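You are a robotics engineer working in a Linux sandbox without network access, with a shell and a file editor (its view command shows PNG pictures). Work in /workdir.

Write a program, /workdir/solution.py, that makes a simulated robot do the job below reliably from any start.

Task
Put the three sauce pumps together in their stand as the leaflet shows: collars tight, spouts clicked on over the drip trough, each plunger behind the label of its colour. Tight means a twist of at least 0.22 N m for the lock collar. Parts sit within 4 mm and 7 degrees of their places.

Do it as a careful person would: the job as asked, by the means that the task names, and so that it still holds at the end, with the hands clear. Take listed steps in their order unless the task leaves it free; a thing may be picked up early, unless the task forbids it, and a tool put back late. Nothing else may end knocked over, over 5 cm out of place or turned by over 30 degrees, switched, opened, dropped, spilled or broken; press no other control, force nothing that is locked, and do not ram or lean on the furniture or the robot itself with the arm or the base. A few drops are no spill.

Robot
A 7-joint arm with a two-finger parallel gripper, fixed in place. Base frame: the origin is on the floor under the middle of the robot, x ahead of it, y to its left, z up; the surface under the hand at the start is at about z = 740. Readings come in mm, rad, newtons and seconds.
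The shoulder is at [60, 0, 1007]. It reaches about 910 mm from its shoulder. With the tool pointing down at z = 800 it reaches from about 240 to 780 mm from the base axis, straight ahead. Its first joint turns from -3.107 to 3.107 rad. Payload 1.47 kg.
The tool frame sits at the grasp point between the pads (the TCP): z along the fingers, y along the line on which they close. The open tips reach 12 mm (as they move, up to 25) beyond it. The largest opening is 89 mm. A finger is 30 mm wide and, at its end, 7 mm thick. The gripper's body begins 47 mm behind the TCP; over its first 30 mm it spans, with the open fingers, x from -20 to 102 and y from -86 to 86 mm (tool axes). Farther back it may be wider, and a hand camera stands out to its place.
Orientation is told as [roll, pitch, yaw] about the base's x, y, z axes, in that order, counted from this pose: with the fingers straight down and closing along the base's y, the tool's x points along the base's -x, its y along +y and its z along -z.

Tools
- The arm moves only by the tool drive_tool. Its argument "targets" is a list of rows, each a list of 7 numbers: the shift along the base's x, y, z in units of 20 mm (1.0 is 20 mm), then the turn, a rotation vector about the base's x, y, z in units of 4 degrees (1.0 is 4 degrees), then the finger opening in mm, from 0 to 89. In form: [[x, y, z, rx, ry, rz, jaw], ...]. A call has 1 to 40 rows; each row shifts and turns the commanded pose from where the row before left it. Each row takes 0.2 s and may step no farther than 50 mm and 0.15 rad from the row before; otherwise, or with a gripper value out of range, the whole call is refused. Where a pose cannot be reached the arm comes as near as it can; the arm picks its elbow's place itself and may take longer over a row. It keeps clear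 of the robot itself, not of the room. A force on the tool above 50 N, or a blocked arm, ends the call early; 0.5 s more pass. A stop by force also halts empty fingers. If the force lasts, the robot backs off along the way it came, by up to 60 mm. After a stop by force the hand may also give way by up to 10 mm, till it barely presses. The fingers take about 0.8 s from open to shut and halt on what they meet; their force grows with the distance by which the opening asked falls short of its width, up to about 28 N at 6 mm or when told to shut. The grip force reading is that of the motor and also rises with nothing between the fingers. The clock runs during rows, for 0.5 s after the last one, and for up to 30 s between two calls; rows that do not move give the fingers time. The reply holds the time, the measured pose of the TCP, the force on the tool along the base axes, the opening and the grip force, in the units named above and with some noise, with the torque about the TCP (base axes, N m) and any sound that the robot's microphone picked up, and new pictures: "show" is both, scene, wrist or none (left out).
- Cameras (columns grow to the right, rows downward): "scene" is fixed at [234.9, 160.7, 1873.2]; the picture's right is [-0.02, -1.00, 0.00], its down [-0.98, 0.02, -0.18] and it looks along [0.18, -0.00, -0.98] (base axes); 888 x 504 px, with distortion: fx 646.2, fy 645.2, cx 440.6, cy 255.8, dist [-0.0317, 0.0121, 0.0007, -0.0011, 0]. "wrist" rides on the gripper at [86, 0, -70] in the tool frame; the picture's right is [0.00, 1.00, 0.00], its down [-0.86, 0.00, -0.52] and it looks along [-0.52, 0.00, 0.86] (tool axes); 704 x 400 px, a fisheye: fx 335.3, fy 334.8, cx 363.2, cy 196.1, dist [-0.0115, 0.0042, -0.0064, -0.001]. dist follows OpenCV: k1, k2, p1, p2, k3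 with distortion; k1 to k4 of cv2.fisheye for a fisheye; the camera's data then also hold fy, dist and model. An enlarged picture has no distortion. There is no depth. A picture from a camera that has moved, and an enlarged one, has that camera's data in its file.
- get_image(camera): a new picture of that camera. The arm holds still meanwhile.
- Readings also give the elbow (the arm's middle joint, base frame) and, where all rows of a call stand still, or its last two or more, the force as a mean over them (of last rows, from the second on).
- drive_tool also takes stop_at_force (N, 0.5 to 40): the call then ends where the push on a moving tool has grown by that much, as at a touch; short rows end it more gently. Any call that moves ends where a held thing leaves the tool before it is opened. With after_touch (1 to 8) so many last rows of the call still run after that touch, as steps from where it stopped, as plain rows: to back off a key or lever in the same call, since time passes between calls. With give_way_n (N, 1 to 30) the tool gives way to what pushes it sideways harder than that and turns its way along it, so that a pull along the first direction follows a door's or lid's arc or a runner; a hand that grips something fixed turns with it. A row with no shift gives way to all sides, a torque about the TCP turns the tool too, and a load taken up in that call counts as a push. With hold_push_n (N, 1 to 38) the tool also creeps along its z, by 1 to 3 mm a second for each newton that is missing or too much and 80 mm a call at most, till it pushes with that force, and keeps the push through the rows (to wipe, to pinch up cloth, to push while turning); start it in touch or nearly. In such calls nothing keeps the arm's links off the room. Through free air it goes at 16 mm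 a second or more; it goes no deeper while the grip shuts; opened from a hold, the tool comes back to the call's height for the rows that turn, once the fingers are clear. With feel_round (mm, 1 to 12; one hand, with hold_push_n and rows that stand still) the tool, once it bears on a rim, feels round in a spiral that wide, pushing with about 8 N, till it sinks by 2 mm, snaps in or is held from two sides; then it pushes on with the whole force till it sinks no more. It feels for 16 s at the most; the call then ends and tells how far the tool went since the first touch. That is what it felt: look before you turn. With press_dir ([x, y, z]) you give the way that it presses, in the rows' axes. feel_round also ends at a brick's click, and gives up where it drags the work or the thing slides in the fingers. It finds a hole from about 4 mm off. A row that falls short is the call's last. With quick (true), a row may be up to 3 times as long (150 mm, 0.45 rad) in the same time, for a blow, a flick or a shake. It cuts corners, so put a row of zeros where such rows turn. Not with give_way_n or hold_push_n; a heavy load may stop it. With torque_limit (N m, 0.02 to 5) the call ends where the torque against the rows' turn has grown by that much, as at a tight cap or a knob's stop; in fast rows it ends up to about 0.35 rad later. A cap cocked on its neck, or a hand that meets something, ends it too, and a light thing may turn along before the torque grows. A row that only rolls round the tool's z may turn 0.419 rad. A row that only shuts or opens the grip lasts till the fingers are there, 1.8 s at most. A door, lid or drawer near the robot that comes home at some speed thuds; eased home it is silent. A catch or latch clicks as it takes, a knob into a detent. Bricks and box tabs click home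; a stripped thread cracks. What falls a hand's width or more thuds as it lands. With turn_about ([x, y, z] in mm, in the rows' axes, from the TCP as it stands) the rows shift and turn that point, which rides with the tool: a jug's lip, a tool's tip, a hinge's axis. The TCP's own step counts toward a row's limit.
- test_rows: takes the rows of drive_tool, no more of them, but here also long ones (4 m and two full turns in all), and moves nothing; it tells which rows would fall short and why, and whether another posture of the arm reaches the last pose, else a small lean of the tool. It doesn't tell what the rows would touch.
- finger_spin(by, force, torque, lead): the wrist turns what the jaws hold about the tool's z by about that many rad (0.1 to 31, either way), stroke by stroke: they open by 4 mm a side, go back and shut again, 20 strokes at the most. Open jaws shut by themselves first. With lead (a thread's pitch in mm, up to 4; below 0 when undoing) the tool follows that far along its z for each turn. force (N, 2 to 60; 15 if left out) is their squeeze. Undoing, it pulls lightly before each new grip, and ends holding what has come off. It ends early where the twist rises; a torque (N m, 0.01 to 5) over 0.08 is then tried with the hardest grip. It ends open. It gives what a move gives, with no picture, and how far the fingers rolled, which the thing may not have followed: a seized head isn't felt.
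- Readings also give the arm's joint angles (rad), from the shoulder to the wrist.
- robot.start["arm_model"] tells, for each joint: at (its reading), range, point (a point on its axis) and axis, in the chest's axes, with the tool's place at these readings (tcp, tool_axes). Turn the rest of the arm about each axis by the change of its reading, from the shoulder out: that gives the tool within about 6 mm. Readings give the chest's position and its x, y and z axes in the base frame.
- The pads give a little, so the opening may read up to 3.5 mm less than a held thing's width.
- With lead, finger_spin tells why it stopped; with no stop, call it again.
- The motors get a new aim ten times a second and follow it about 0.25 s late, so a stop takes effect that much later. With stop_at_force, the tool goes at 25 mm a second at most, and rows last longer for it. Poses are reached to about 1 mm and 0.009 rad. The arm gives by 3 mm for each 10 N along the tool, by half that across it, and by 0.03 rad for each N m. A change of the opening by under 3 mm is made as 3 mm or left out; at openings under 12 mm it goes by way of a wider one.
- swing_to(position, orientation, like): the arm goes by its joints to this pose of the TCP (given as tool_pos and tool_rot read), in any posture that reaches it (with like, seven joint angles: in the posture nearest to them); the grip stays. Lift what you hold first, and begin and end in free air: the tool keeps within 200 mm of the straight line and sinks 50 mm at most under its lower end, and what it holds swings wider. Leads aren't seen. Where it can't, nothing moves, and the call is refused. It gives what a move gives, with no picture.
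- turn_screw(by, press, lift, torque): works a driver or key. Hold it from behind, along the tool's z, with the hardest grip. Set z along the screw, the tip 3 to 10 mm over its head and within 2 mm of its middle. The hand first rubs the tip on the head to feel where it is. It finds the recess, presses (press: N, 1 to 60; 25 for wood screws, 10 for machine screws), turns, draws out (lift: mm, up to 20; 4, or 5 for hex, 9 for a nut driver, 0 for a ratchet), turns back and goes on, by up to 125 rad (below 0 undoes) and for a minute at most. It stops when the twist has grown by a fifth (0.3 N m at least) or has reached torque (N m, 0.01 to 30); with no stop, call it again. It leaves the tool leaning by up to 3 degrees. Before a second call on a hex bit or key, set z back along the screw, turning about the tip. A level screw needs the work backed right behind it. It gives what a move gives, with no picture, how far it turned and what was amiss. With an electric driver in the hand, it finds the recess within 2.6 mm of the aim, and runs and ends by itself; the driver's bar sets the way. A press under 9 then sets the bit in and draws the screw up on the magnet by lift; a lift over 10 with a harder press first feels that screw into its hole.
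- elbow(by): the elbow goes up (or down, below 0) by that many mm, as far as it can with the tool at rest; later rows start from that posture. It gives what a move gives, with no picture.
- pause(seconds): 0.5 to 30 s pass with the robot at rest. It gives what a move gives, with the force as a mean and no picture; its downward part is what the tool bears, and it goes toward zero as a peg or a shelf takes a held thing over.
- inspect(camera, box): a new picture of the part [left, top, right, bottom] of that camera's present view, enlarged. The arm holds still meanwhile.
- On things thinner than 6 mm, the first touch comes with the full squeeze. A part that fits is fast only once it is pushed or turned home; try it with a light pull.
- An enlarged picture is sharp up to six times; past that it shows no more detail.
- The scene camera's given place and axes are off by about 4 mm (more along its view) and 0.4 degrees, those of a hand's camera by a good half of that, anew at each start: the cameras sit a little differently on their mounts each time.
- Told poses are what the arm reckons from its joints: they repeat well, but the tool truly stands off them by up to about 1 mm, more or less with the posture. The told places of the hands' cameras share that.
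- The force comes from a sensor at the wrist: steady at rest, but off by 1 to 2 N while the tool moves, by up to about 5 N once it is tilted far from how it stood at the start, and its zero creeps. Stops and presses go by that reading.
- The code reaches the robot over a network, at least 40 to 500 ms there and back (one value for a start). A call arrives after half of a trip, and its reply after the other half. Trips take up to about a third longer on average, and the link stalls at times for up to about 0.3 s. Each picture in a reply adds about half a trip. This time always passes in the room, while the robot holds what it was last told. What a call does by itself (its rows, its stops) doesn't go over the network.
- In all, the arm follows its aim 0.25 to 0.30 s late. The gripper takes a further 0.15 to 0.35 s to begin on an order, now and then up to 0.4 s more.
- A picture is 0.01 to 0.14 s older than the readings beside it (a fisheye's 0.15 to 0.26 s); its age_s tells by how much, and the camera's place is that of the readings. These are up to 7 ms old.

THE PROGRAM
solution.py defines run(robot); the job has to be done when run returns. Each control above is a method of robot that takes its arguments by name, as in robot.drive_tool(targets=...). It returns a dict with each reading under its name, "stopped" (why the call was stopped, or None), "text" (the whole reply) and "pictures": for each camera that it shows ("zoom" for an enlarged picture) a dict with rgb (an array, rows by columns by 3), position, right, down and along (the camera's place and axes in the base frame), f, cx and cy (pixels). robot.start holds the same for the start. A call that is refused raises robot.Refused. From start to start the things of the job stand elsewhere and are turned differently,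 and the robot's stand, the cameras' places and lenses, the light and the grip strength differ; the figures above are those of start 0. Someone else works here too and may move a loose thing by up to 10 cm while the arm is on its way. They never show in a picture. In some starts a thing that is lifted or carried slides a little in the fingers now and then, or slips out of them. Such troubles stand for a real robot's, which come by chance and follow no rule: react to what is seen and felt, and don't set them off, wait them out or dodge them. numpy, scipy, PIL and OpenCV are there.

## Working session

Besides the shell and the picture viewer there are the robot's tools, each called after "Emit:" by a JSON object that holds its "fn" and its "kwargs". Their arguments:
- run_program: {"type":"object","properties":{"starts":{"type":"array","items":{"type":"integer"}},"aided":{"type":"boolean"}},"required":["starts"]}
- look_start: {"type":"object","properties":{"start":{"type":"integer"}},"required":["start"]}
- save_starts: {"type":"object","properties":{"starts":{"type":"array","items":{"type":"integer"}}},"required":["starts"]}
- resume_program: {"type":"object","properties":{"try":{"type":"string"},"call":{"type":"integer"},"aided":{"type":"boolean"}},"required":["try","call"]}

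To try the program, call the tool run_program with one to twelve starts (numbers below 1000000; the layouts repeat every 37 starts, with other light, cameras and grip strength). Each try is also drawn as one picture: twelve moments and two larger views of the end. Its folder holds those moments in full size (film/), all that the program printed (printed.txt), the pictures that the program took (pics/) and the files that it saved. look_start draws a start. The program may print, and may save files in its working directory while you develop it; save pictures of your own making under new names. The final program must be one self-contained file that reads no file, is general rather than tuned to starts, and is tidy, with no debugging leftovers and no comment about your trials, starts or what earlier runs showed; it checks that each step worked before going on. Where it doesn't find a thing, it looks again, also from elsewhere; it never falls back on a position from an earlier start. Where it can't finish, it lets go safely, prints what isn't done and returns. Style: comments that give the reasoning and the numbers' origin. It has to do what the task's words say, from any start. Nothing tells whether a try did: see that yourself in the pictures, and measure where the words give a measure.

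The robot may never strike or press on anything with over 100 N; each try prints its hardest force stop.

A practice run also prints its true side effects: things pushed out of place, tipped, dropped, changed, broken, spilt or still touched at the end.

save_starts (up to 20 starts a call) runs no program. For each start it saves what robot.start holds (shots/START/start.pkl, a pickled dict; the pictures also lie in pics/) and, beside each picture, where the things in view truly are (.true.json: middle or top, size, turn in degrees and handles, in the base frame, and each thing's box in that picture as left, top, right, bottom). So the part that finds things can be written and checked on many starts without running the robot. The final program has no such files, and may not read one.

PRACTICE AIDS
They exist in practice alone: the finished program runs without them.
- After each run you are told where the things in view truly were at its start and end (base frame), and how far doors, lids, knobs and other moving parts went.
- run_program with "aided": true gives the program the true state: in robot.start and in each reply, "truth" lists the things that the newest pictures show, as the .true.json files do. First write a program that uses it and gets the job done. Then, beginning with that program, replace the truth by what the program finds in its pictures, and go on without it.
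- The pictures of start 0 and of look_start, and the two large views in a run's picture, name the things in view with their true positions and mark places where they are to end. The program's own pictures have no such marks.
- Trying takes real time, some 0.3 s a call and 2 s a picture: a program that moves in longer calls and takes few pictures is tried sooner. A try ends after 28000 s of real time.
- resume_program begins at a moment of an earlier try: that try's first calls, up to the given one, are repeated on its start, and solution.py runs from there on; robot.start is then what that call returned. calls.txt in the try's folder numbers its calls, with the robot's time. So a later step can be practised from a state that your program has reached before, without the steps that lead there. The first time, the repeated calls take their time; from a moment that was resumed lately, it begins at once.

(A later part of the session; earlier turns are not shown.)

```bash
cd /workdir; cat src/55_plan.py
```

```text
# ---------------------------------------------------------------------------------------------
# Planning: how to hold a part, and which way to go.
# ---------------------------------------------------------------------------------------------

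PAD = 15.0          # half of a finger's width
BACK = 50.0         # the fingers come and go along their own direction over this distance
HIGH = 80.0         # the first look at a part is from this much higher still
GAPS = (7.0, 3.5)   # between an open finger and the part, with room and without


class Grip:
    """The tool's pose in a part's frame, the part's width there, and how poor a hold it is."""

    def __init__(self, G, width, cost=0.0):
        self.G, self.width, self.cost = G, width, cost

    def jaw(self, gap):
        return min(self.width + 2 * gap, OPEN)


def clearances(solids, balls):
    """For each solid, the room that it leaves to each set of balls (x, y, z, radius)."""
    centres = balls[..., :3].reshape(-1, 3)
    low, high = centres.min(0), centres.max(0)
    room = [np.full(balls.shape[:-2], 1e3)]
    for s in solids:
        size = np.abs(s.T[:3, :3]) @ s.half + 75
        if (s.T[:3, 3] + size > low).all() and (s.T[:3, 3] - size < high).all():
            room.append((s.distance(balls[..., :3]) - balls[..., 3]).min(-1))
    return np.array(room)


def carried(poses, balls):
    """The balls, given in the tool frame, at each of these tool poses."""
    centres = balls[:, :3] @ poses[..., :3, :3].swapaxes(-1, -2) + poses[..., None, :3, 3]
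    return np.concatenate([centres, np.broadcast_to(balls[:, 3:], centres.shape[:-1] + (1,))], -1)


def grips(shape, width, zone, floor, places, tilts, frame=np.eye(4), cost=0.0):
    """Grips that close along the y of `frame`. The pads can bear on the zone (x from, to; z from,
    to), and their lowest corner is at z = floor; their ends are tried at each x of `places` and
    each tilt about y. The part's symmetry gives the rest."""
    zone = spots(np.arange(zone[0], zone[1] + 0.1, 2), 0, np.arange(zone[2], zone[3] + 0.1))
    own, middle = shape.solids, apply(inv(frame), shape.middle)
    symmetric = shape.period < 360 and abs(frame[2, 2]) > 0.99 and not frame[:2, 3].any()
    for x, tilt in itertools.product(places, sorted({*tilts, *np.negative(tilts)})):
        R = turn(Y, tilt)
        end = np.array([x, 0, floor + PAD * abs(R[2, 0])])
        across, _, behind = ((zone - end) @ R).T
        depth = np.minimum(np.minimum(PAD - np.abs(across), behind), 38 - behind)
        touched = zone[depth > 1]
        # Without 6 mm of contact the part would swing round between the pads.
        if depth.max() < 3.5 or norm(np.ptp(touched, axis=0)) < 4:
            continue
        poor = cost + 5 / min(depth.max(), 10) + abs(touched[:, 0].mean() - middle[0]) / 40
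        for flip in (0,) if symmetric else (0, 180):
            G = frame @ pose(end + tip(width) * R[:, 2], R @ turn(Z, flip) @ DOWN)
            way = np.array([G @ pose(-d * Z) for d in (0, 12, 24, 36)])
            shut = clearances(own, carried(G, hand_balls(width + 0.2)))
            if min(shut.min(), clearances(own, carried(way, hand_balls(width + 7))).min()) > 0:
                yield Grip(G, width, poor)


def about(x, degrees):
    return pose((x, 0, 0), turn(Z, degrees))


def over(z):
    """Frame for grips from below, on a part of this height that lies upside down."""
    return pose(z * Z, turn(Y, 180))


def across(x, z, degrees):
    """Frame for grips that close along the part's own z, about (x, z), from that side of it."""
    return pose((x, 0, z), turn(Z, degrees) @ turn(X, 90))


TILTS = (0, 15, 30, 45)
# The floors keep the fingers off what the part stands on, before and after it is put in. The
# costlier grips are for parts that stand far off, are hemmed in or have fallen over.
GRIPS = {
    TROUGH: [*grips(TROUGH, 40, (-120, 120, 1, 19), 5, range(-60, 61, 30), TILTS[:3], about(0, 90)),
             *grips(TROUGH, 40, (-120, 120, 1, 19), 11, range(-60, 61, 60), TILTS, about(0, 90), 2.0)],
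    JAR: [*grips(JAR, 56, (-53, 53, 0, 110), 84, range(-40, 41, 20), TILTS),
          *grips(JAR, 56, (-53, 53, 0, 110), 92, range(-40, 41, 20), (15, 30, 45, 60), cost=0.5),
          *grips(JAR, 2.5, (-20, 20, 0, 110), 88, (-4, 0, 4), TILTS, about(58.75, 90), 4.0)],
    LID: [*grips(LID, 60, (-54, 54, 8, 16), 4.5, range(-30, 31, 15), TILTS),
          *grips(LID, 60, (-54, 54, 8, 16), 9, range(-40, 41, 20), (0,), cost=1.5),
          *grips(LID, 60, (-54, 54, 8, 16), 1.5, (-45, -20, 20, 45), (30, 45, 60), cost=2.5),
          *(g for a in range(0, 180, 30)
            for g in grips(LID, 32, (0, 0, 16, 27), 18, (-9, 0, 9), TILTS[:3], about(NECK, a), 5.0))],
    BARREL: [*grips(BARREL, 24, (0, 0, 117, 129), 118, np.linspace(-10, 10, 7), (*TILTS, 60, 75))],
    COLLAR: [*grips(COLLAR, 45.6, (0, 0, 0, 16), 4, range(-10, 11, 5), (*TILTS, 60))],
    SPOUT: [*grips(SPOUT, 20, (-10, 10, 0, 28), 7, (-8, 0, 8), TILTS),
            *grips(SPOUT, 20, (-10, 10, 0, 28), 7, (-6, -2, 2, 6), (30, 45, 60), about(0, 90), 1.5)],
    PLUNGER: [*grips(PLUNGER, 34, (0, 0, 80, 89), 75, (-8, 0, 8), TILTS),
              *grips(PLUNGER, 34, (0, 0, 80, 89), 66, range(-8, 9, 4), (45, 60, 75), cost=1.0)],
}
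# These will not do for putting a part in, only for laying it down where it can be gripped anew.
ROUGH_GRIPS = {
    TROUGH: [*grips(TROUGH, 40, (-120, 120, 1, 19), 5, (-90, 0, 90), TILTS, over(20) @ about(0, 90)),
             *grips(TROUGH, 20, (-120, 120, -19, 19), 4, (-60, 0, 60), TILTS[:3], across(0, 10, 90))],
    JAR: [*grips(JAR, 56, (-53, 53, 0, 110), 84, range(-40, 41, 20), (*TILTS, 60), over(110)),
          *grips(JAR, 56, (-50, 50, -53, 53), 28, (-30, 0, 30), TILTS, pose(55 * Z, turn(Y, 90)))],
    LID: [*grips(LID, 60, (-54, 54, 0, 8), -5, range(-48, 49, 24), (*TILTS, 60, 72), over(16)),
          *(g for a in (-90, 90) for g in grips(LID, 60, (-4, 4, -54, 54), 30, (-8, 0, 8), TILTS,
                                                pose(12 * Z, turn(Y, a)))),
          *(g for a in (0, 180)
            for g in grips(LID, 16, (-12, 12, -25, 25), 8, (0,), TILTS[:2], across(-17, 8, a)))],
    BARREL: [g for floor in (30, 62, 80)
             for g in grips(BARREL, 24, (0, 0, 22, 112), floor, (-7, -2, 2, 7), range(30, 151, 15))],
    COLLAR: [*grips(COLLAR, 45.6, (0, 0, 0, 16), 3, range(-10, 11, 5), (*TILTS, 60), over(16)),
             *grips(COLLAR, 45.6, (0, 0, 0, 16), -7, (-8, 8), (75, 90, 105)),
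             *grips(COLLAR, 16, (-10, 10, 14, 20), 6, (0,), (0,), across(0, 8, 0))],
    SPOUT: [*grips(SPOUT, 10, (-60, -14, 54, 54), 47, (-45, -25), TILTS),
            *grips(SPOUT, 20, (-10, 10, 0, 28), 0, (-6, -2, 2, 6), range(75, 136, 15), about(0, 90)),
            *(g for a in (0, 180)
              for g in grips(SPOUT, 10, (-12, 12, 0, 0), -5, (0,), TILTS[:3], across(-37, 54, a)))],
    PLUNGER: [*grips(PLUNGER, 18.5, (0, 0, 50, 78), 47, (-8, -5, 5, 8), (90, 105, 120)),
              *grips(PLUNGER, 13, (0, 0, 2, 48), 14, (-8, -4, 4, 8), range(60, 166, 15)),
              *grips(PLUNGER, 13.5, (-6, 6, 11, 16), 10.2, (0,), (0,), across(0, 85.75, 0))],
}
# Let go at these tilts, which are short of the balance on its edge, a part falls onto its foot.
TOPPLES = {LID: [turn(Y, a) for a in (-70, -45, 45, 70)] + [turn(X, a) for a in (-50, 50)],
           COLLAR: [turn(Y, 45)], TROUGH: [turn(Y, 45)]}


class Stances:
    """The tool poses in which each grip can take a part from one of these poses, or leave it there.
    The fingers need this much room."""

    def __init__(self, chain, grips, poses, solids, room):
        self.grips, self.solids, self.room, self.found = grips, solids + [TABLE_TOP], room, {}
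        self.tools = poses @ np.array([g.G for g in grips])[:, None]
        self.costs = np.full(self.tools.shape[:2], np.inf)
        self.forearms = np.full((*self.tools.shape[:2], 4, 4), 58.0)       # as balls
        down = self.tools[..., 2, 2] < -0.25
        if down.any():
            tools = self.tools[down]
            highs = tools @ pose(-BACK * Z) + pose(HIGH * Z) - pose()
            q, fine, points = chain.solve(np.vstack([tools, highs]))
            q, fine = q[:len(tools)], fine[:len(tools)] & fine[len(tools):]
            elbow, wrist = points[:len(tools), 3:4], points[:len(tools), 5:6]
            self.forearms[down, :, :3] = wrist + unit(elbow - wrist) * [[0], [60], [120], [180]]
            lean, view = (np.degrees(np.arccos(np.clip(-tools[:, 2, :3] @ v, -1, 1)))
                          for v in (Z, CAMERA[:3, 2]))
            # Best is a hand that points down, with its camera looking down and its joints mid-range.
            cost = (lean / 30) ** 2 + 0.5 * (view / 45) ** 2 + (q[:, 6] / 2.2) ** 2
            cost += np.maximum(0, np.abs(q[:, 3] - 1.8) - 0.7) * 3 + np.maximum(0, 0.5 - q[:, 5]) * 4
            self.costs[down] = np.where(fine, cost, np.inf)

    def surcharge(self, T, cost, degrees):
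        """Add this to the cost of the stances near tool pose T."""
        cos = (np.einsum("...ij,ij", self.tools[..., :3, :3], T[:3, :3]) - 1) / 2
        near = norm(self.tools[..., :3, 3] - T[:3, 3], axis=-1) < 25
        self.costs += cost * (near & (cos > np.cos(rad(degrees))))

    def best(self, k):
        """For grip k: (cost, tool pose, opening) of its best stance that leaves the hand room."""
        if k not in self.found:
            grip, usable = self.grips[k], np.isfinite(self.costs[k])
            tools, self.found[k] = self.tools[k, usable], (np.inf, None, None)
            ups = np.array([pose(d * Z) - pose() for d in (0, 12, 25, 50, 80)])
            backs = tools[:, None] @ np.array([pose(-d * Z) for d in (0, 20, BACK)])
            for gap in GAPS if usable.any() else ():
                ways = (np.hstack([backs, backs[:, -1:] + ups[3:]]), tools[:, None] + ups)
                balls = np.hstack([carried(way, hand_balls(jaw))
                                   for way, jaw in zip(ways, (grip.jaw(gap), grip.width))])
                # The fingers' place and size are well known; the rest of the hand needs more room.
                balls[..., FINGER_BALLS:, 3] += 3.5
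                balls = np.hstack([balls.reshape(len(tools), -1, 4), self.forearms[k, usable]])
                room = clearances(self.solids, balls)
                costs = self.costs[k, usable] + (np.maximum(0, 8 - room) ** 2).sum(0) / 25
                costs = np.where(room.min(0) > self.room, costs + (GAPS[0] - gap) / 3, np.inf)
                if costs.min() < self.found[k][0]:
                    self.found[k] = costs.min(), tools[costs.argmin()], grip.jaw(gap)
        return self.found[k]


class Plan:
    """How to bring a part to a seat: the cheapest grip that suits both the stances for taking it
    and those for leaving it. The cost is infinite if there is none under the limit."""

    def __init__(self, thing, seat, takes, leaves, limit=np.inf):
        self.thing, self.seat, self.cost = thing, seat, np.inf
        least = takes.costs.min(1) + leaves.costs.min(1) + [g.cost for g in takes.grips]
        for k in np.argsort(least):
            if least[k] >= min(self.cost, limit):
                break
            taking, take, jaw = takes.best(k)
            cost = taking + takes.grips[k].cost + (leaves.best(k)[0] if take is not None else 0)
            if cost < min(self.cost, limit):
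                self.cost, self.grip, self.take, self.jaw = cost, takes.grips[k], take, jaw
                self.leave = leaves.best(k)[1]


class Seat:
    """A place for a part on another thing, and how far the part goes in or over there. It is one of
    the leaflet's if `final`, and else one to rest the part on for a while."""

    def __init__(self, shape, base, offset, depth=0.0, final=False, colour=None):
        self.shape, self.base, self.offset, self.depth = shape, base, offset, depth
        self.final, self.colour = final, colour

    @property
    def T(self):
        return self.base.T @ self.offset


class Planner:
    """Chooses which part to take up next, how, and where to put it."""

    def __init__(self, chain, world):
        self.chain, self.world = chain, world
        self.failures = []              # tool poses that did not work

    def stances(self, thing, T, grips, keep=None, room=1.2, but=()):
        """Those near the tool pose `keep` are a little cheaper, so that a plan is kept to."""
        stances = Stances(self.chain, grips, T @ thing.shape.likes,
                          self.world.solids([thing, *but]), room)
        for failure in self.failures:
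            stances.surcharge(failure, 5.0, 20)
        if keep is not None:
            stances.surcharge(keep, -0.6, 10)
        return stances

    def covering(self, seat):
        """The loose things that lie in a part's way into the seat."""
        way = np.vstack([apply(seat.T, seat.shape.skin) + z * Z for z in (0, 12, 25, 50, 80)])
        return [t for t in self.world.loose() if distance(t.solids, way).min() < 2]

    def strays(self):
        """The loose things that have come down in or on the stand."""
        stand = box((-113, 113), (-140, 140), (0, 300)).at(self.world.of(STAND)[0].T)
        return [t for t in self.world.loose() if stand.distance(t.skin).min() < -3]

    def resting_places(self, thing, away=None):
        """Empty holders, and for each way up and round the freest spot on the mats within easy
        reach. `away` is a point to keep clear of."""
        shape, world, seats = thing.shape, self.world, []
        others = [s for s in world.solids([thing]) if s.top > TABLE + MAT + 3]
        others += [] if away is None else [cylinder(away - 200 * Z, away + 200 * Z, 110)]
        for tray, (x, y, radius, top) in itertools.product(world.of(TRAY), HOLDERS):
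            above = apply(tray.T, spots(x, y, [top + 20, top + 50]))
            if shape is (BARREL if radius > 12 else PLUNGER) and distance(others, above).min() > 12:
                seats.append(Seat(shape, tray, pose((x, y, MAT)), top - MAT))
        grid = spots(*[range(-105, 106, 21)] * 2, MAT)
        # A barrel or a plunger would hardly stay on its tip.
        lays = shape.rests[shape in (BARREL, PLUNGER):] + [*map(shape.laid, TOPPLES.get(shape, ()))]
        for lay, yaw in itertools.product(lays, range(0, 360, 45)):
            T, free = pose(R=turn(Z, yaw)) @ lay, []
            if lay[2, 2] > 0.999 and yaw >= max(shape.period, 1):
                continue
            skin = apply(T, shape.skin[::1 + len(shape.skin) // 45])
            skins = grid[:, None] + np.vstack([skin, skin + 30 * Z, skin + 70 * Z])     # on its way
            for mat in world.of(*MATS):
                room = distance(others, apply(mat.T, skins)).min(1)
                reach = norm((apply(mat.T, grid) - self.chain.shoulder)[:, :2], axis=1)
                ease = np.minimum(room, 70) - np.abs(reach - 480) / 4
                ease -= [40 * sum(norm((T[:3, 3] - p)[:2]) < 70 for T in self.failures)
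                         for p in apply(mat.T, grid)]
                fits = (np.abs(skins) < mat.solids[0].half + [0, 0, 1e3] - 4).all((1, 2)) & (room > 15)
                free += [(e, mat, p) for e, p in zip(ease[fits], grid[fits])]
            if free:
                _, mat, p = max(free, key=lambda spot: spot[0])
                seats.append(Seat(shape, mat, shifted(T, p)))
        return seats

    def holding(self, thing, but=()):
        """The cost of just taking hold of the part, if those things were out of the way."""
        takes = self.stances(thing, thing.T, GRIPS[thing.shape] + ROUGH_GRIPS[thing.shape], but=but)
        return Plan(thing, None, takes, takes).cost

    def direct(self, things, seats):
        """The cheapest plan that puts one of the parts straight into one of the seats, if any."""
        best, limit, grips = None, np.inf, GRIPS[things[0].shape]
        takes = {thing: self.stances(thing, thing.T, grips) for thing in things}
        middle = np.mean([t.middle for t in things], axis=0)
        for seat in seats:
            covering = self.covering(seat)
            leaves = self.stances((covering + things)[0], seat.T, grips)
            # Filling the farthest seat first spares carrying parts over those that are in.
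            gain = norm(seat.T[:3, 3] - middle) / 100
            for thing in things:
                if thing.colour == seat.colour and covering in ([], [thing]):
                    plan = Plan(thing, seat, takes[thing], leaves, limit + gain)
                    if plan.cost < np.inf:
                        best, limit = plan, plan.cost - gain
        return best

    def staged(self, thing, seats=(), away=None):
        """The best plan that lays the part down where it can be gripped for one of the seats or,
        failing that, lays it down as upright as can be. None if it cannot be moved."""
        if thing.moves > 3 or self.holding(thing) == np.inf:
            return None
        shape, best, limit = thing.shape, None, np.inf
        grips = GRIPS[shape] + ROUGH_GRIPS[shape]
        takes = self.stances(thing, thing.T, grips)
        leaves = [self.stances(thing, s.T, GRIPS[shape]) for s in seats if s.colour == thing.colour]
        for place in self.resting_places(thing, away):
            if place.depth and norm((place.T - thing.T)[:3, 3]) < 15:       # it is in that holder
                continue
            plan = Plan(thing, place, takes, self.stances(thing, place.T, grips), limit)
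            if plan.cost < np.inf:
                topples = any(np.allclose(place.offset[2, :3], R[2]) for R in TOPPLES.get(shape, ()))
                onward = 40 if topples else 80 - 30 * place.T[2, 2] - 20 * (place.T[2, 2] > 0.99)
                if leaves and not topples:
                    between = self.stances(thing, place.T, GRIPS[shape])
                    onward = min(Plan(thing, None, between, last, limit - plan.cost).cost
                                 for last in leaves)
                    onward = min(onward, 80 - 30 * place.T[2, 2])
                if plan.cost + onward < limit:
                    best, limit = plan, plan.cost + onward
        return best

    def make_room(self, thing):
        """A plan that moves away what keeps the hand from the part, if any. That can be a part
        that has been put in, as long as it is free to come out again."""
        near = [t for t in self.world.things
                if t is not thing and t.shape not in FIXTURES and not t.fast and not t.turned
                and self.world.stack(t) == [t] and distance(t.solids, thing.skin).min() < 90]
        if self.holding(thing, near) > self.holding(thing) - 1:
            return None
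        near.sort(key=lambda t: (self.holding(thing, [t]) + 5 * bool(t.seat),
                                 distance(t.solids, thing.skin).min()))
        return next(filter(None, (self.staged(t, away=thing.middle) for t in near)), None)

    def choose(self, things, seats):
        """The plan for the next part or, first, for what has to be done so that there is one."""
        def clearing(thing):
            return self.staged(thing, away=thing.middle) or self.make_room(thing)

        strays = self.strays()
        plan = next(filter(None, (clearing(t) for t in strays if t not in things)), None)
        things = [t for t in things if t in strays and t.moves < 2] or things
        plan = plan or self.direct(things, seats)
        # A cost of 25 is that of a hand that lies almost level, or of a stance that keeps failing.
        if plan is None or (plan.seat.final and plan.cost > 25):
            things = [plan.thing] if plan else things
            ways = itertools.chain((self.staged(t, seats) for t in things), map(self.make_room, things))
            plan = next(filter(None, ways), plan)
        if plan is None:
            self.world.letdowns += [Thing(t.shape, t.T) for t in things]
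            raise Trouble(f"there is no way to take hold of the {things[0].name}", things[0].middle)
        log("plan", plan.thing.name, plan.thing.middle, "final" if plan.seat.final else "REST", plan.seat.T[:3, 3], angle(plan.seat.T[:3, 2], Z), "cost", plan.cost, "w", plan.grip.width, plan.jaw, "lean", round(angle(plan.take[:3, 2], -Z)), round(angle(plan.leave[:3, 2], -Z)), "twist", round(self.chain.split(plan.take)[2]), round(self.chain.split(plan.leave)[2])) #DBG
        return plan

    def revise(self, plan):
        """The plan, after a better look at its part."""
        thing, seat = plan.thing, plan.seat
        grips = GRIPS[thing.shape] + ([] if seat.final else ROUGH_GRIPS[thing.shape])
        plan = Plan(thing, seat, self.stances(thing, thing.T, grips, plan.take),
                    self.stances(thing, seat.T, grips))
        if plan.cost == np.inf or (seat.final and thing.colour != seat.colour):
            raise Trouble(f"the {thing.name} needs another plan")
        return plan


def route(arm, goal, balls, solids, room, floor):
    """Tool poses from over the present one to over the goal, in an arc about the robot. It is high
    enough to leave the balls (the hand and its load) this much room and to keep them above `floor`.
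    """
    chain, ends = arm.chain, np.array([arm.T, goal])
    radius, bearing, twist = chain.split(ends)
    twist[0] += 360 * round((-np.degrees(arm.joints[6]) - twist[0]) / 360)
    # A tilt that stays the same for the tool, not for the arm, keeps a load upright as it turns.
    leans = [rotvec(swing(-Z, turn(Z, -b - w) @ T[:3, 2])) for T, b, w in zip(ends, bearing, twist)]
    tilts = [turn(Z, w) @ lean for w, lean in zip(twist, leans)]
    best = None
    for detour, manner in [*itertools.product((False, True), ("tool", "arm")), (True, "straight")]:
        # On the detour the hand turns only at 450 mm from the shoulder, where it turns most freely;
        # as a last resort it is set straight for that.
        stops = np.array([radius[0], 450, 450, radius[1]]) if detour else np.linspace(*radius, 4)
        length = np.hypot(rad(np.ptp(bearing)) * stops.max(), 3 * np.abs(np.diff(stops)).max())
        lean = norm(leans, axis=1).max() if manner == "straight" else norm(leans[1] - leans[0])
        spin = np.ptp(twist) + np.ptp(bearing) + np.degrees(lean)
        s = np.linspace(0, 1, 2 * int(max(length / 32, spin / 7 * (1 + 2 * detour), 1)) + 3)
        poses = []
        for here, done in zip(s, np.clip(3 * s - 1, 0, 1) if detour else s):
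            mix = np.array([1 - done, done])
            tilt = {"tool": turn(Z, mix @ twist) @ (mix @ leans), "arm": mix @ tilts,
                    "straight": np.clip([1 - 3 * here, 3 * here - 2], 0, 1) @ tilts}[manner]
            z, b = np.array([1 - here, here]) @ np.column_stack([ends[:, 2, 3], bearing])
            poses.append(chain.join(np.interp(3 * here, range(4), stops), b, z, mix @ twist, tilt))
        poses = np.array(poses)
        for _ in range(60):
            placed = carried(poses, balls)
            low = clearances(solids, placed).min(0) < room
            low |= (placed[..., 2] - placed[..., 3]).min(1) < floor
            if not low.any():
                break
            # The rows cut corners, so the neighbours go up too; and the way has no dips.
            z = poses[:, 2, 3]
            for i in np.flatnonzero(low):
                near = np.abs(np.arange(len(s)) - i)
                z = np.maximum(z, poses[i, 2, 3] + 8 - 25 * np.maximum(near - 2, 0))
            poses[:, 2, 3] = np.minimum(np.maximum.accumulate(z), np.maximum.accumulate(z[::-1])[::-1])
        q, fine, _ = chain.solve(poses)
        faults = (~fine).sum() + (np.abs(np.diff(q, axis=0)).max(1) > 0.3).sum()
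        if best is None or faults < best[0]:
            best = faults, poses[::2]
        if not faults:
            break
    if best[0]: log("  route faults", best[0], len(best[1])) #DBG
    return best[1]
```

```bash
cd /workdir; cat src/60_worker.py
```

```text
# ---------------------------------------------------------------------------------------------
# Moving about the bench, and looking.
# ---------------------------------------------------------------------------------------------

def levelled(T, z):
    """The pose set upright at this height."""
    return pose((*T[:2, 3], z), turn(Z, heading(T[:3, 0])))


class Worker:
    def __init__(self, robot):
        self.robot, self.arm, self.fix = robot, Arm(robot), pose()
        self.lens = View(robot.start["pictures"]["wrist"], pose())
        self.world = World([View(robot.start["pictures"]["scene"], pose())])
        self.grip = None                # how the held part is held
        self.room = 18.0                # that is kept round the hand and its load on the way

    # ----- moving -----

    def drive(self, poses, **options):
        """Drive, and see that the load is still there; False if the call was stopped."""
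        arm, thing = self.arm, self.world.held
        done = arm.drive(poses, **options)
        if thing:
            thing.T = arm.T @ inv(self.grip.G)
            # The fingers are told to shut 10 mm further than the part lets them. On a thin wall
            # that shows too little, but the robot feels it go.
            if arm.width < arm.jaw + 1.5 and (arm.jaw or "left the tool" in arm.stopped):
                self.world.held = None
                self.world.forget(thing)
                raise Trouble(f"the {thing.name} slipped out of the fingers", thing.middle)
            if abs(arm.width - self.grip.width) > 4.5:
                self.grip = Grip(self.grip.G, arm.width)
                raise Trouble(f"the {thing.name} has twisted in the fingers")
        return done

    def move(self, poses, **options):
        """A move that should meet nothing; False if the arm fell short of its end."""
        arm = self.arm
        if not self.drive(poses, **options):
            self.room = min(self.room + 12, 45)
            raise Trouble(f"a move ended early ({arm.stopped})", arm.p)
        return not len(poses) or norm(poses[-1][:3, 3] - arm.p) < 10

    def go(self, goal, jaw=None, down=True):
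        """Go up, over to the goal and, if wanted, gently down to it."""
        arm, thing = self.arm, self.world.held
        balls = np.vstack([hand_balls(arm.width), hand_balls(jaw or arm.width)[:FINGER_BALLS]])
        balls = np.vstack([balls, (0, 0, -247, 125)])       # the wrist, whichever way it is turned
        if thing:
            load = apply(inv(self.grip.G), thing.shape.skin)
            balls = np.vstack([balls, np.insert(load, 3, 0.0, axis=1)])
        # A load is carried low, just clear of the cloths on the table. An empty hand clears all
        # loose things, wherever they may have been put since they were seen.
        floor = TABLE + (60 if thing else 150)
        way = route(arm, goal, balls, self.world.solids(), self.room, floor)
        if way[0][2, 3] > arm.p[2] + 5:
            self.move(way[:1], stride=20)
        arm.raise_elbow()
        arm.jaw = jaw or arm.jaw
        there = self.move(way[1:], rest=1)
        arm.raise_elbow()
        if not there and not self.move(way[-1:], stride=10, rest=1, stop_at_force=7):
            raise Trouble("the arm does not reach there")
        if down and arm.p[2] > goal[2, 3] + 2:
            self.move([goal], stride=10, rest=1, stop_at_force=7)

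    def let_go(self, jaw):
        self.world.held = None
        self.arm.grip(jaw)
        self.move([self.arm.T @ pose(-BACK * Z)], stride=12, rest=1)

    # ----- looking -----

    def look(self, points=None):
        """An enlarged picture from the hand: of these points, or as wide as a square one gets."""
        frame = np.array(self.lens.rgb.shape[1::-1])
        size, centre = frame[1] - 8, self.lens.centre
        if points is not None:
            pixels = np.clip(self.lens.project(points, self.arm.T @ CAMERA), 0, frame)
            size = np.clip(np.ptp(pixels, axis=0).max() + 40, 160, size)
            centre = (pixels.min(0) + pixels.max(0)) / 2
        corner = np.clip(centre - size / 2, 0, frame - size)
        reply = self.robot.inspect(camera="wrist", box=[int(v) for v in (*corner, *corner + int(size))])
        keep_look(self) #DBG
        return View(reply["pictures"]["zoom"], self.fix, self.arm.T, self.arm.width)

    def look_over(self, first):
        """Pictures straight down on the whole bench from 530 mm above it, from this bearing on.
        Tilting the hand by 31 degrees makes its camera look straight down."""
        chain, views = self.arm.chain, []
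        bearings = [b for b in range(first, 99, 28)
                    if self.world.inside(chain.join(520, b, TABLE)[:3, 3]) > -80]
        for bearing in sorted(bearings, reverse=bool(chain.split(self.arm.T)[1] > np.mean(bearings))):
            self.go(chain.join(500, bearing, TABLE + 456, tilt=(0, rad(-31), 0)), OPEN)
            views.append(self.look())
        return views

    def look_at(self, place):
        """Pictures of a place from 350 mm, from three sides as far as the arm reaches them."""
        chain, solids, views = self.arm.chain, self.world.solids(), []
        column = np.linspace([*place[:2], TABLE], [*place[:2], TABLE + 200], 11)
        top = max([TABLE + 40] + [min(s.top, TABLE + 200) for s in solids if s.distance(column).min() < 60])
        centre = np.array([*place[:2], (TABLE + top) / 2])
        around = centre + spots([-50, 0, 50], [-50, 0, 50], 0)
        around = around[distance(solids, around) > 0]
        bearing = chain.split(pose(centre))[1]
        for side in (-60, 180, 60):
            tools, costs = [], []
            for way, lean in itertools.product((0, -30, 30), (18, 9, 28, 40)):
                out = turn(Z, bearing + side + way) @ turn(Y, lean) @ Z
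                unseen = hidden(solids, around, centre + 350 * out, 0).sum()
                for twist in range(-120, 121, 30):
                    axes = turn(Z, bearing + twist + 180) @ DOWN @ CAMERA[:3, :3]
                    tools.append(pose(centre + 350 * out, swing(axes[:, 2], -out) @ axes) @ inv(CAMERA))
                    costs.append(unseen + abs(way) / 30 + abs(lean - 18) / 10 + abs(twist) / 90
                                 + angle(tools[-1][:3, 2], -Z) / 30)
            room = clearances(solids, carried(np.array(tools), hand_balls(OPEN))).min(0)
            fine = chain.solve(tools)[1] & (room > self.room + 5)
            if fine.any():
                self.go(tools[np.where(fine, costs, np.inf).argmin()], OPEN)
                views.append(self.look())
        return views

    def charts(self, views):
        return [Chart(view, self.world.white, view.eye, 440) for view in views]

    def calibrate(self, stand, far):
        """True the hand's camera on the stand, and give the pictures from near; None if the stand
        does not bear them out. Turning the hand over one place turns the error of the camera's
        mount with it, which tells that error from the stand's place."""
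        radius, bearing, _ = self.arm.chain.split(stand.T)
        near = []
        for twist in (100, 0, -100):
            self.go(self.arm.chain.join(radius, bearing, TABLE + 260, twist))
            near.append(self.look())
        stand.T, support = fit(STAND, levelled(stand.T, TABLE), near + far, [4, 4, 0.5, 0.2, 0.2, 2],
                               mount=[2.5, 2.5, 4, 0.3, 0.3, 0.3])
        log("stand", stand.T[:3, 3], heading(stand.T[:3, 0]), support.mean(), "fix", (inv(near[0].told) @ near[0].camera)[:3, 3]) #DBG
        if self.world.judge(STAND, stand.T, near, 1.0, 0.5, 0.2, but=[stand]).score < PLAIN:
            return None
        self.fix = inv(near[0].told) @ near[0].camera
        return near
```

```bash
cd /workdir; cat src/70_job.py
```

```text
# ---------------------------------------------------------------------------------------------
# The job.
# ---------------------------------------------------------------------------------------------

# The leaflet's steps: the part, what it goes on, where its foot comes to rest there, and how far it
# goes in or over. A collar first rests on the start of its thread.
STEPS = [(TROUGH, STAND, [(-85, 0, 8)], 4),
         (JAR, STAND, [(35, y, 8) for y in BAYS], 30),
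         (LID, JAR, [(0, 0, 102.5)], 8),
         (BARREL, LID, [(NECK, 0, -84)], 112),
         (COLLAR, LID, [(NECK, 0, 25.7)], 19),
         (SPOUT, LID, [(PORT, 0, 15.5)], 9),
         (PLUNGER, BARREL, [(0, 0, 80.5)], 50)]
THREAD = 6.5        # how far a collar goes down its thread, in two turns
TWIST = 0.3         # N m: a third over the 0.22 that counts as tight
PATIENCE = 14       # setbacks and new grips in a row, with no part put in


class Stuck(Exception):
    """The job cannot be finished; the message says why."""


class Job(Worker):
    def __init__(self, robot):
        super().__init__(robot)
        self.planner = self.labels = None
        self.errand = None              # the plan for the held part; without one it is put down
        self.suspects = []              # places that need a new look
        self.setbacks = 0
        self.checked = False            # whether the stand has been looked over since the last change

    # ----- what is where -----

    def get_ready(self):
        """Find the stand, true the camera on it, read its labels and find the rest."""
        for first in (-84, -70, -77):
            views = self.look_over(first)
            self.world = world = World(views)
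            world.survey(self.charts(views), (STAND, LEAFLET))
            near = world.of(STAND) and self.calibrate(world.of(STAND)[0], views)
            if near:
                break
        else:
            raise Stuck("the stand is not to be seen")
        world.things = world.of(STAND)
        hues = [hue(world.colours(apply(world.things[0].T, points), near)) for points in LABELS]
        self.labels = [list(COLOURS)[rank] for rank in np.argsort(np.argsort(hues))]
        log("labels", self.labels, np.array(hues) * 10) #DBG
        self.planner = Planner(self.arm.chain, world)
        self.search(world.survey(self.charts(views)))

    def open_seats(self):
        """The empty seats of the first step that is not complete."""
        for shape, under, places, depth in STEPS:
            if shape.name in LOG["skip"]: continue #DBG
            taken = [t.seat.T for t in self.world.of(shape) if t.seat]
            seats = [Seat(shape, base, pose(p), depth, final=True)
                     for base in self.world.of(under) if base.seat or under is STAND for p in places]
            seats = [s for s in seats if all(norm((s.T - T)[:3, 3]) > 1 for T in taken)]
            for seat in seats if shape is PLUNGER else ():
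                y = apply(inv(self.world.of(STAND)[0].T), seat.T[:3, 3])[1]
                seat.colour = self.labels[np.abs(y - np.array(BAYS)).argmin()]
            if seats:
                return seats
        return []

    def sits(self, thing, seat, views, least):
        """Whether the pictures show the part in the seat; None if they do not show the seat. The
        bounds allow for a jar's play in its bay and for the error of a single picture."""
        seen = self.world.judge(thing.shape, seat.T, views, 2.5, 2.5, 2.5, but=[thing])
        off = seen.middle - apply(seat.T, thing.shape.middle)
        log("sits?", thing.name, seen.score, off, angle(seen.T[:3, 2], Z), wrap(heading(seen.T[:3, 0]) - heading(seat.T[:3, 0]))) #DBG
        if not seen.points:
            return None
        if seen.score < least or np.abs(off).max() > 5 or angle(seen.T[:3, 2], Z) > 5:
            return False
        if thing.shape is JAR:
            self.world.move(thing, levelled(seen.T, seat.T[2, 3]))
        return True

    def examine(self, place):
        """Bring what is known round a place up to date, and give the doubtful sightings there."""
        world, views, gone = self.world, self.look_at(place), []
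        if not views:
            return []
        charts = [Chart(view, world.white, place, 200) for view in views]
        steady, stand = world.follow_stand(charts), world.of(STAND)[0]
        if not steady and norm(place - stand.middle) > 1:
            self.suspects.append(stand.middle)
        for thing in world.loose():
            seen = world.refine(thing, views)
            least = PLAIN if charts[0].covers(thing.middle) and not thing.examined else DOUBTFUL
            if seen.points and (seen.score < least or norm((thing.middle - place)[:2]) < 40):
                log("gone?", thing.name, thing.middle, seen.score) #DBG
                gone.append(thing)
        for thing in world.things if steady else ():
            # The collar hides its barrel and holds it down.
            covered = any(t.seat and t.seat.base is thing.seat.base for t in world.of(COLLAR)
                          if thing.shape is BARREL and thing.seat)
            if thing.seat and not thing.fast and not covered and world.stack(thing) == [thing]:
                if self.sits(thing, thing.seat, views, DOUBTFUL) is False:
                    gone.append(thing)
        for thing in gone:
            world.forget(thing)
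        # A part may have dropped right into a seat. A spout does not show whether it has clicked.
        for seat in self.open_seats():
            thing = Thing(seat.shape, seat.T)
            if seat.shape in world.missing() and seat.shape is not SPOUT:
                if self.sits(thing, seat, views, PLAIN):
                    world.add(thing, views)
                    thing.seat = seat if thing.colour == seat.colour else None
        doubtful = []
        for shape in world.missing():
            hints = [t.T for t in gone + self.open_seats() if t.shape is shape]
            doubtful += world.scour(shape, charts, hints)
        log("examined", place, "missing", [s.name for s in world.missing()], time.process_time()) #DBG
        return [(seen, views) for seen in doubtful]

    def search(self, leads=(), doubtful=(), seen_at=()):
        """Find the missing parts: at the best leads from near, and all over the bench from far.
        What is still missing then is taken to be where a look from near suggested it most."""
        world, doubtful, seen_at = self.world, list(doubtful), list(seen_at)
        for first in (-70, -84, None):
            leads, most = [*leads, *(seen for seen, _ in doubtful)], len(seen_at) + 3
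            for lead in sorted(leads, key=lambda seen: -seen.worth):
                new = all(norm((lead.middle - place)[:2]) > 70 for place in seen_at)
                if lead.shape in world.missing() and new and len(seen_at) < most:
                    log("lead", lead.name, lead.middle, lead.score, lead.worth) #DBG
                    seen_at.append(lead.middle)
                    doubtful += self.examine(lead.middle)
            if world.missing() and first:
                leads = world.survey(self.charts(self.look_over(first)))
        for seen, views in sorted(doubtful, key=lambda item: -item[0].worth):
            world.admit([seen], views, DOUBTFUL)

    # ----- taking -----

    def confirm(self, thing, views, close):
        """See that the part is as it was thought to be and, from afar, that its neighbours are."""
        world, before = self.world, Thing(thing.shape, thing.T)
        seen = world.refine(thing, views)
        log("refined", thing.name, seen.score, thing.middle, thing.middle - before.middle, angle(thing.T[:3, 2], Z)) #DBG
        if (seen.points or close) and seen.score < (DOUBTFUL if thing.examined else PLAIN):
            world.letdowns.append(before)
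            raise Trouble(f"the {thing.name} is not as it was seen before", thing.middle)
        for other in () if close else world.loose():
            if 0 < norm(other.middle - thing.middle) < 150 and not other.examined:
                if world.refine(other, views).refuted:
                    other.examined = True
                    raise Trouble(f"the {other.name} is not where it was", other.middle)

    def fetch(self, plan):
        """Take up a part, after a look from above it and one from close by."""
        arm, thing, views = self.arm, plan.thing, []
        try:
            for close in (False, True):
                ready = plan.take @ pose(-BACK * Z)
                if close:
                    self.approach(ready, plan.jaw)
                else:
                    self.go(shifted(ready, HIGH * Z), plan.jaw, down=False)
                views.append(self.look(thing.skin if close else None))
                self.confirm(thing, views, close)
                plan = self.planner.revise(plan)
            self.approach(plan.take @ pose(-BACK * Z), plan.jaw)
            self.reach(plan.take, plan.jaw, thing)
            arm.grip(plan.grip.width - 10)
            log("gripped", arm.p - plan.take[:3, 3], arm.width, arm.force) #DBG
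            # The pads give by up to 3.5 mm.
            if not max(plan.grip.width - 4, 0.8) < arm.width < plan.grip.width + 2.5:
                self.world.letdowns.append(Thing(thing.shape, thing.T))
                self.let_go(plan.jaw)
                raise Trouble(f"the fingers did not close on the {thing.name}", thing.middle)
        except Trouble:
            self.planner.failures.append(plan.take)
            raise
        self.world.held, self.grip, self.errand, thing.seat = thing, plan.grip, plan, None
        arm_drop(self, thing) #DBG
        self.move([shifted(arm.T, 20 * Z)], stride=5, stop_at_force=14)

    def approach(self, ready, jaw):
        """Go to a pose: straight if it is about under the hand, and else by way of a safe height."""
        arm = self.arm
        if norm((ready - arm.T)[:2, 3]) > 15 or norm((ready - arm.T)[:3, :3]) > 0.2:
            return self.go(ready, jaw)
        arm.jaw = jaw
        self.move([ready], stride=10, rest=1, stop_at_force=7)

    def reach(self, stance, jaw, thing):
        """Slide the open fingers round the part."""
        arm = self.arm
        self.drive([stance], stride=5, stop_at_force=4)
        short = norm(arm.p - stance[:3, 3])
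        if short > (3 if arm.stopped else 6):
            self.let_go(jaw)
            raise Trouble(f"the fingers stopped {short:.0f} mm short of the {thing.name}", thing.middle)
        if not arm.stopped:
            arm.settle(stance)

    # ----- leaving -----

    def see_load(self, view):
        """Measure how the part sits in the fingers. They fix it along the line on which they close;
        it can have slid along the pads, and turned about that line."""
        thing, tool = self.world.held, self.arm.T
        shape, frame = thing.shape, tool @ pose((tip(self.grip.width) - 8) * Z)
        sag, flat = -unit(tool[2, :3] * [1, 0, 1]), 4.0 if self.grip.width < 12 else 1.0

        def sighted(slide, spin, play):
            start = frame @ pose(slide, turn(Y, spin)) @ inv(frame) @ thing.T
            slack = [1.5 * play, 1.0, 1.5 * play, flat, play ** 2, 0.6 * flat]
            T, support = fit(shape, start, [view], slack, 1.5 + play, frame=frame)
            # It is more likely to be as it was gripped.
            return Sighting(shape, T, support.mean() / shape.par - 0.05 * (play > 1), len(support))

        sightings = [sighted(0 * sag, 0, 1.0)] + [sighted(d, 0, 2.5) for d in (6 * sag, -7 * X, 7 * X)]
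        if max(seen.score for seen in sightings) < 0.8:
            sightings += [sighted(slide * sag, spin, 2.5) for slide in (-6, 0, 6, 13)
                          for spin in (0, -10, 10, -22, 22, -36, 36)]
        seen = max(sightings, key=lambda seen: seen.score * min(seen.points / max(sightings[0].points, 1), 1) ** 0.3)
        d = inv(frame) @ seen.T @ inv(thing.T) @ frame #DBG
        log("load", thing.name, sightings[0].score, seen.score, d[:3, 3], np.degrees(rotvec(d[:3, :3]))) #DBG
        if seen.score > DOUBTFUL:
            thing.T, self.grip = seen.T, Grip(inv(seen.T) @ tool, self.grip.width)
        view.hand += thing.solids
        return seen.score > DOUBTFUL

    def see_base(self, base, view):
        """Measure where the thing stands that the part goes on. A jar has 4 mm of play in its bay,
        and what sits on it goes along."""
        world, lowest = self.world, base
        while lowest.seat and lowest.seat.base.seat:
            lowest = lowest.seat.base
        seen = world.judge(base.shape, base.T, [view], 3.0, 0.5, 0.2, but=[base])
        log("base", base.name, seen.score, (seen.T - base.T)[:3, 3], wrap(heading(seen.T[:3, 0]) - heading(base.T[:3, 0]))) #DBG
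        if seen.refuted and not base.examined:
            base.examined = True
            raise Trouble(f"the {base.name} is not where it was", base.middle)
        if seen.score > (PLAIN if base.shape in FIXTURES else DOUBTFUL):
            # It stays level and at its height, so that the errors of such fits do not add up.
            change = seen.T @ inv(base.T) if base.shape.period else pose(seen.middle - base.middle)
            world.move(lowest, levelled(change @ lowest.T, lowest.T[2, 3]))

    def line_up(self, plan):
        """Bring the held part over its seat and sight both in one picture. Gives the tool's pose
        with the part in the seat, and the opening with which to let go there."""
        thing, seat = plan.thing, plan.seat
        for _ in range(4):
            # A lid hides the jar under it, so it is held back from the camera's side.
            aside = -unit(plan.leave[:3, 0] * [1, 1, 0]) * (70 if seat.base.shape is JAR else 0)
            self.go(shifted(plan.leave, (seat.depth + 22) * Z + aside), down=False)
            small = seat.base.shape not in FIXTURES
            view = self.look(np.vstack([thing.skin, seat.base.skin]) if small else None)
            if not self.see_load(view) and seat.final and not thing.examined:
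                thing.examined = True
                raise Trouble(f"the {thing.name} is not in the fingers as it should be")
            if LOG.get("tilt") and thing.shape is SPOUT and seat.final and not hasattr(thing, "bent"): thing.bent = LOG["rng"].choice([-10, -7, -4, 4, 7, 10]); log("bent", float(thing.bent)) #DBG
            if getattr(thing, "bent", 0) and seat.final: self.grip = Grip(pose(R=turn(Y, thing.bent)) @ self.grip.G, self.grip.width) #DBG
            if seat.depth:
                self.see_base(seat.base, view)
            stances = self.planner.stances(thing, seat.T, [self.grip], plan.leave, room=-1.0)
            before, (_, plan.leave, jaw) = plan.leave, stances.best(0)
            if plan.leave is None:
                raise Trouble(f"the {thing.name} cannot be put there as it is held")
            if norm((plan.leave - before)[:3, 3]) < 15 and norm((plan.leave - before)[:3, :3]) < 0.15:
                return plan.leave, jaw
        raise Trouble(f"the {thing.name} keeps sliding in the fingers")

    def lower(self, stance, seat, feel):
        """Go down till the load bears, and give how far above the stance that is. The last rows
        are short for a soft touch. A firmer push gets a part past a chamfer."""
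        arm, bottom = self.arm, shifted(stance, -10 * Z)
        if seat.depth < 10 or self.drive([shifted(stance, 8 * Z)], stride=5, stop_at_force=5):
            self.drive([bottom], stride=2, stop_at_force=5)
        if seat.depth and arm.p[2] > stance[2, 3] + 4:
            log("firmer", arm.p - stance[:3, 3], arm.force) #DBG
            if feel:
                self.drive([], rest=10, hold_push_n=8, feel_round=4, press_dir=[0, 0, -1])
                log("felt", arm.p - stance[:3, 3], arm.force) #DBG
            self.drive([shifted(arm.T, (bottom[2, 3] - arm.p[2]) * Z)], stride=4, stop_at_force=9)
        log("lowered", arm.p - stance[:3, 3], arm.force) #DBG
        return arm.p[2] - stance[2, 3]

    def click(self, seat):
        """Push a spout on till it is heard to snap; push fits take 6 to 24 N. It has to go on
        straight, so if it resists it is rocked about the line on which it can turn in the fingers."""
        arm, pivot = self.arm, pose(seat.T[:3, 3] + 5 * Z)
        upright = arm.T
        for force, tilt in ((12, 0), (19, 0), (21, 6), (21, -6), (21, 12), (21, -12), (27, 0)):
            if "snap" not in arm.heard and force > 19:
                rocked = pivot @ pose(R=turn(upright[:3, 1], tilt)) @ inv(pivot) @ upright
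                self.drive([shifted(rocked, 1.5 * Z)], stride=2, rest=1)
            if "snap" not in arm.heard:
                self.drive([shifted(arm.T, -18 * Z)], stride=2, stop_at_force=force)
                log("pushed", force, tilt, arm.p - upright[:3, 3], arm.heard) #DBG
        return "snap" in arm.heard

    def deliver(self, plan):
        """Carry the held part to its seat and lower it in by feel."""
        arm, world, thing, seat = self.arm, self.world, plan.thing, plan.seat
        for attempt in range(3):
            stance, jaw = self.line_up(plan)
            above = shifted(stance, (seat.depth + 6) * Z)
            self.move([shifted(above, max(arm.p[2] - above[2, 3], 0) * Z)], stride=20)
            self.move([above], stride=5, rest=1, stop_at_force=7)
            arm.settle(above)
            arm.heard = ""
            high = self.lower(stance, seat, feel=attempt > 0)
            if not seat.depth:
                break
            if -7 < high < 5.5 and (thing.shape is not SPOUT or self.click(seat)):
                break
            self.move([shifted(arm.T, (above[2, 3] - arm.p[2]) * Z)], stride=5, stop_at_force=14)
        else:
            raise Trouble(f"the {thing.name} does not go home", seat.T[:3, 3])
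        thing.T, thing.seat = seat.T, seat if seat.final else None
        thing.fast, thing.examined, self.checked = seat.final and thing.shape is SPOUT, False, False
        self.let_go(jaw)
        views = [self.look(thing.skin)]
        if not seat.final:
            self.setbacks, thing.moves = self.setbacks + 1, thing.moves + 1
            if world.refine(thing, views).score < SURE:
                self.suspects.append(thing.middle)
        elif not self.sits(thing, seat, views, DOUBTFUL) and not thing.fast:
            self.suspects.append(thing.middle)

    def put_down(self):
        """A plan for laying the held part down as it is held, as upright as can be."""
        thing, plans = self.world.held, []
        for place in self.planner.resting_places(thing):
            stances = self.planner.stances(thing, place.T, [self.grip])
            plans.append(Plan(thing, place, stances, stances))
        plans = [plan for plan in plans if plan.cost < np.inf]
        if not plans:
            raise Stuck(f"there is no place to put the {thing.name} down")
        return min(plans, key=lambda plan: plan.cost - 10 * plan.seat.T[2, 2])

    def tighten(self, collar):
        """Screw a collar down, with the hand upright on the neck's axis."""
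        arm, seat = self.arm, collar.seat
        grip = Grip(pose((0, 0, 4.5 + tip(45.6)), DOWN), 45.6)
        collar.T = shifted(seat.T, -THREAD * min(collar.turned / 12.6, 1) * Z)
        stances = self.planner.stances(collar, collar.T, [grip], arm.T @ pose(BACK * Z))
        _, stance, jaw = stances.best(0)
        if stance is None:
            raise Trouble("there is no room to turn the collar", collar.middle)
        self.approach(stance @ pose(-BACK * Z), jaw)
        self.reach(stance, jaw, collar)
        arm.stopped = ""
        while collar.turned < 30 and not arm.stopped:
            reply = arm.read(self.robot.finger_spin(by=16, force=15, torque=TWIST, lead=2.8))
            collar.turned += reply["fingers rolled"]
        log("spun", collar.turned, arm.p - stance[:3, 3], arm.stopped) #DBG
        # The thread has two turns. A collar that binds long before that is cocked on its neck, and
        # one that never binds has not caught. Either is undone, and then put on anew.
        collar.fast = "torque" in arm.stopped and collar.turned > 9
        if collar.fast:
            collar.T = shifted(seat.T, -THREAD * Z)
            return self.let_go(arm.width)
        arm.read(self.robot.finger_spin(by=-min(collar.turned + 3, 16), force=15, lead=-2.8))
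        collar.seat, collar.turned = None, 0.0
        self.let_go(jaw)
        raise Trouble("the collar did not screw down as it should")

    # ----- the whole -----

    def step(self):
        """Do the next thing; False if nothing is left."""
        world, seats = self.world, self.open_seats()
        slack = [t for t in world.of(COLLAR) if t.seat and not t.fast]
        if LOG["loose"]: slack = [] #DBG
        things = [t for t in world.loose() if seats and t.shape is seats[0].shape]
        if world.held:
            plan = self.errand or self.put_down()
            try:
                self.deliver(plan)
            except Trouble:
                if world.held and plan.leave is not None:
                    self.planner.failures.append(plan.leave)
                raise
        elif self.suspects:
            place = self.suspects.pop()
            self.search(doubtful=self.examine(place), seen_at=[place])
        elif slack:
            self.tighten(slack[0])
        elif things:
            self.fetch(self.planner.choose(things, seats))
        elif seats:
            self.search()
            if seats[0].shape in world.missing() and len(self.open_seats()) == len(seats):
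                if not any(t.shape is seats[0].shape for t in world.loose()):
                    raise Stuck(f"a {seats[0].shape.name} is not to be found")
        elif not self.checked:
            self.suspects, self.checked = [world.of(STAND)[0].middle], True
        else:
            return False
        return True

    def work(self):
        best = 0
        while self.setbacks < PATIENCE:
            try:
                if self.planner is None:
                    self.get_ready()
                if not self.step():
                    return
            except (Trouble, self.robot.Refused) as trouble:
                log("TROUBLE", trouble) #DBG
                print(f"Trying again: {trouble}.")
                self.errand, self.setbacks = None, self.setbacks + 1
                if getattr(trouble, "place", None) is not None and self.planner:
                    self.suspects.append(trouble.place)
            progress = sum(bool(t.seat) + t.fast for t in self.world.things)
            if progress > best:
                best, self.setbacks = progress, 0
        raise Stuck("too many attempts have failed")

    def withdraw(self):
        """Lower what is held till it bears on something, let go, and leave the hand clear."""
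        arm = self.arm
        if self.world.held:
            arm.drive([shifted(arm.T, (TABLE - arm.p[2]) * Z)], stride=5, stop_at_force=4)
            self.world.held = None
            arm.grip(arm.width + 2 * GAPS[0])
            arm.drive([arm.T @ pose(-BACK * Z)], stride=5, stop_at_force=7)
        if arm.p[2] < TABLE + 280:
            arm.drive([shifted(arm.T, (TABLE + 280 - arm.p[2]) * Z)], stride=10, stop_at_force=10)

    def undone(self):
        for shape, *_ in STEPS:
            done = [t for t in self.world.of(shape) if t.seat and (t.fast or shape not in (COLLAR, SPOUT))]
            if len(done) < COUNTS[shape]:
                yield f"{shape.name} ({len(done)} of {COUNTS[shape]} in place)"


def run(robot):
    robot = dev_robot(robot) #DBG
    job = Job(robot)
    dev_work(job) #DBG
    try:
        job.work()
        print("The three pumps are put together.")
    except Stuck as reason:
        log("STUCK", reason) #DBG
        print(f"Stopping, as {reason}. Not done: {', '.join(job.undone())}.")
    finally:
        job.withdraw()
        log("END", time.process_time()) #DBG
```

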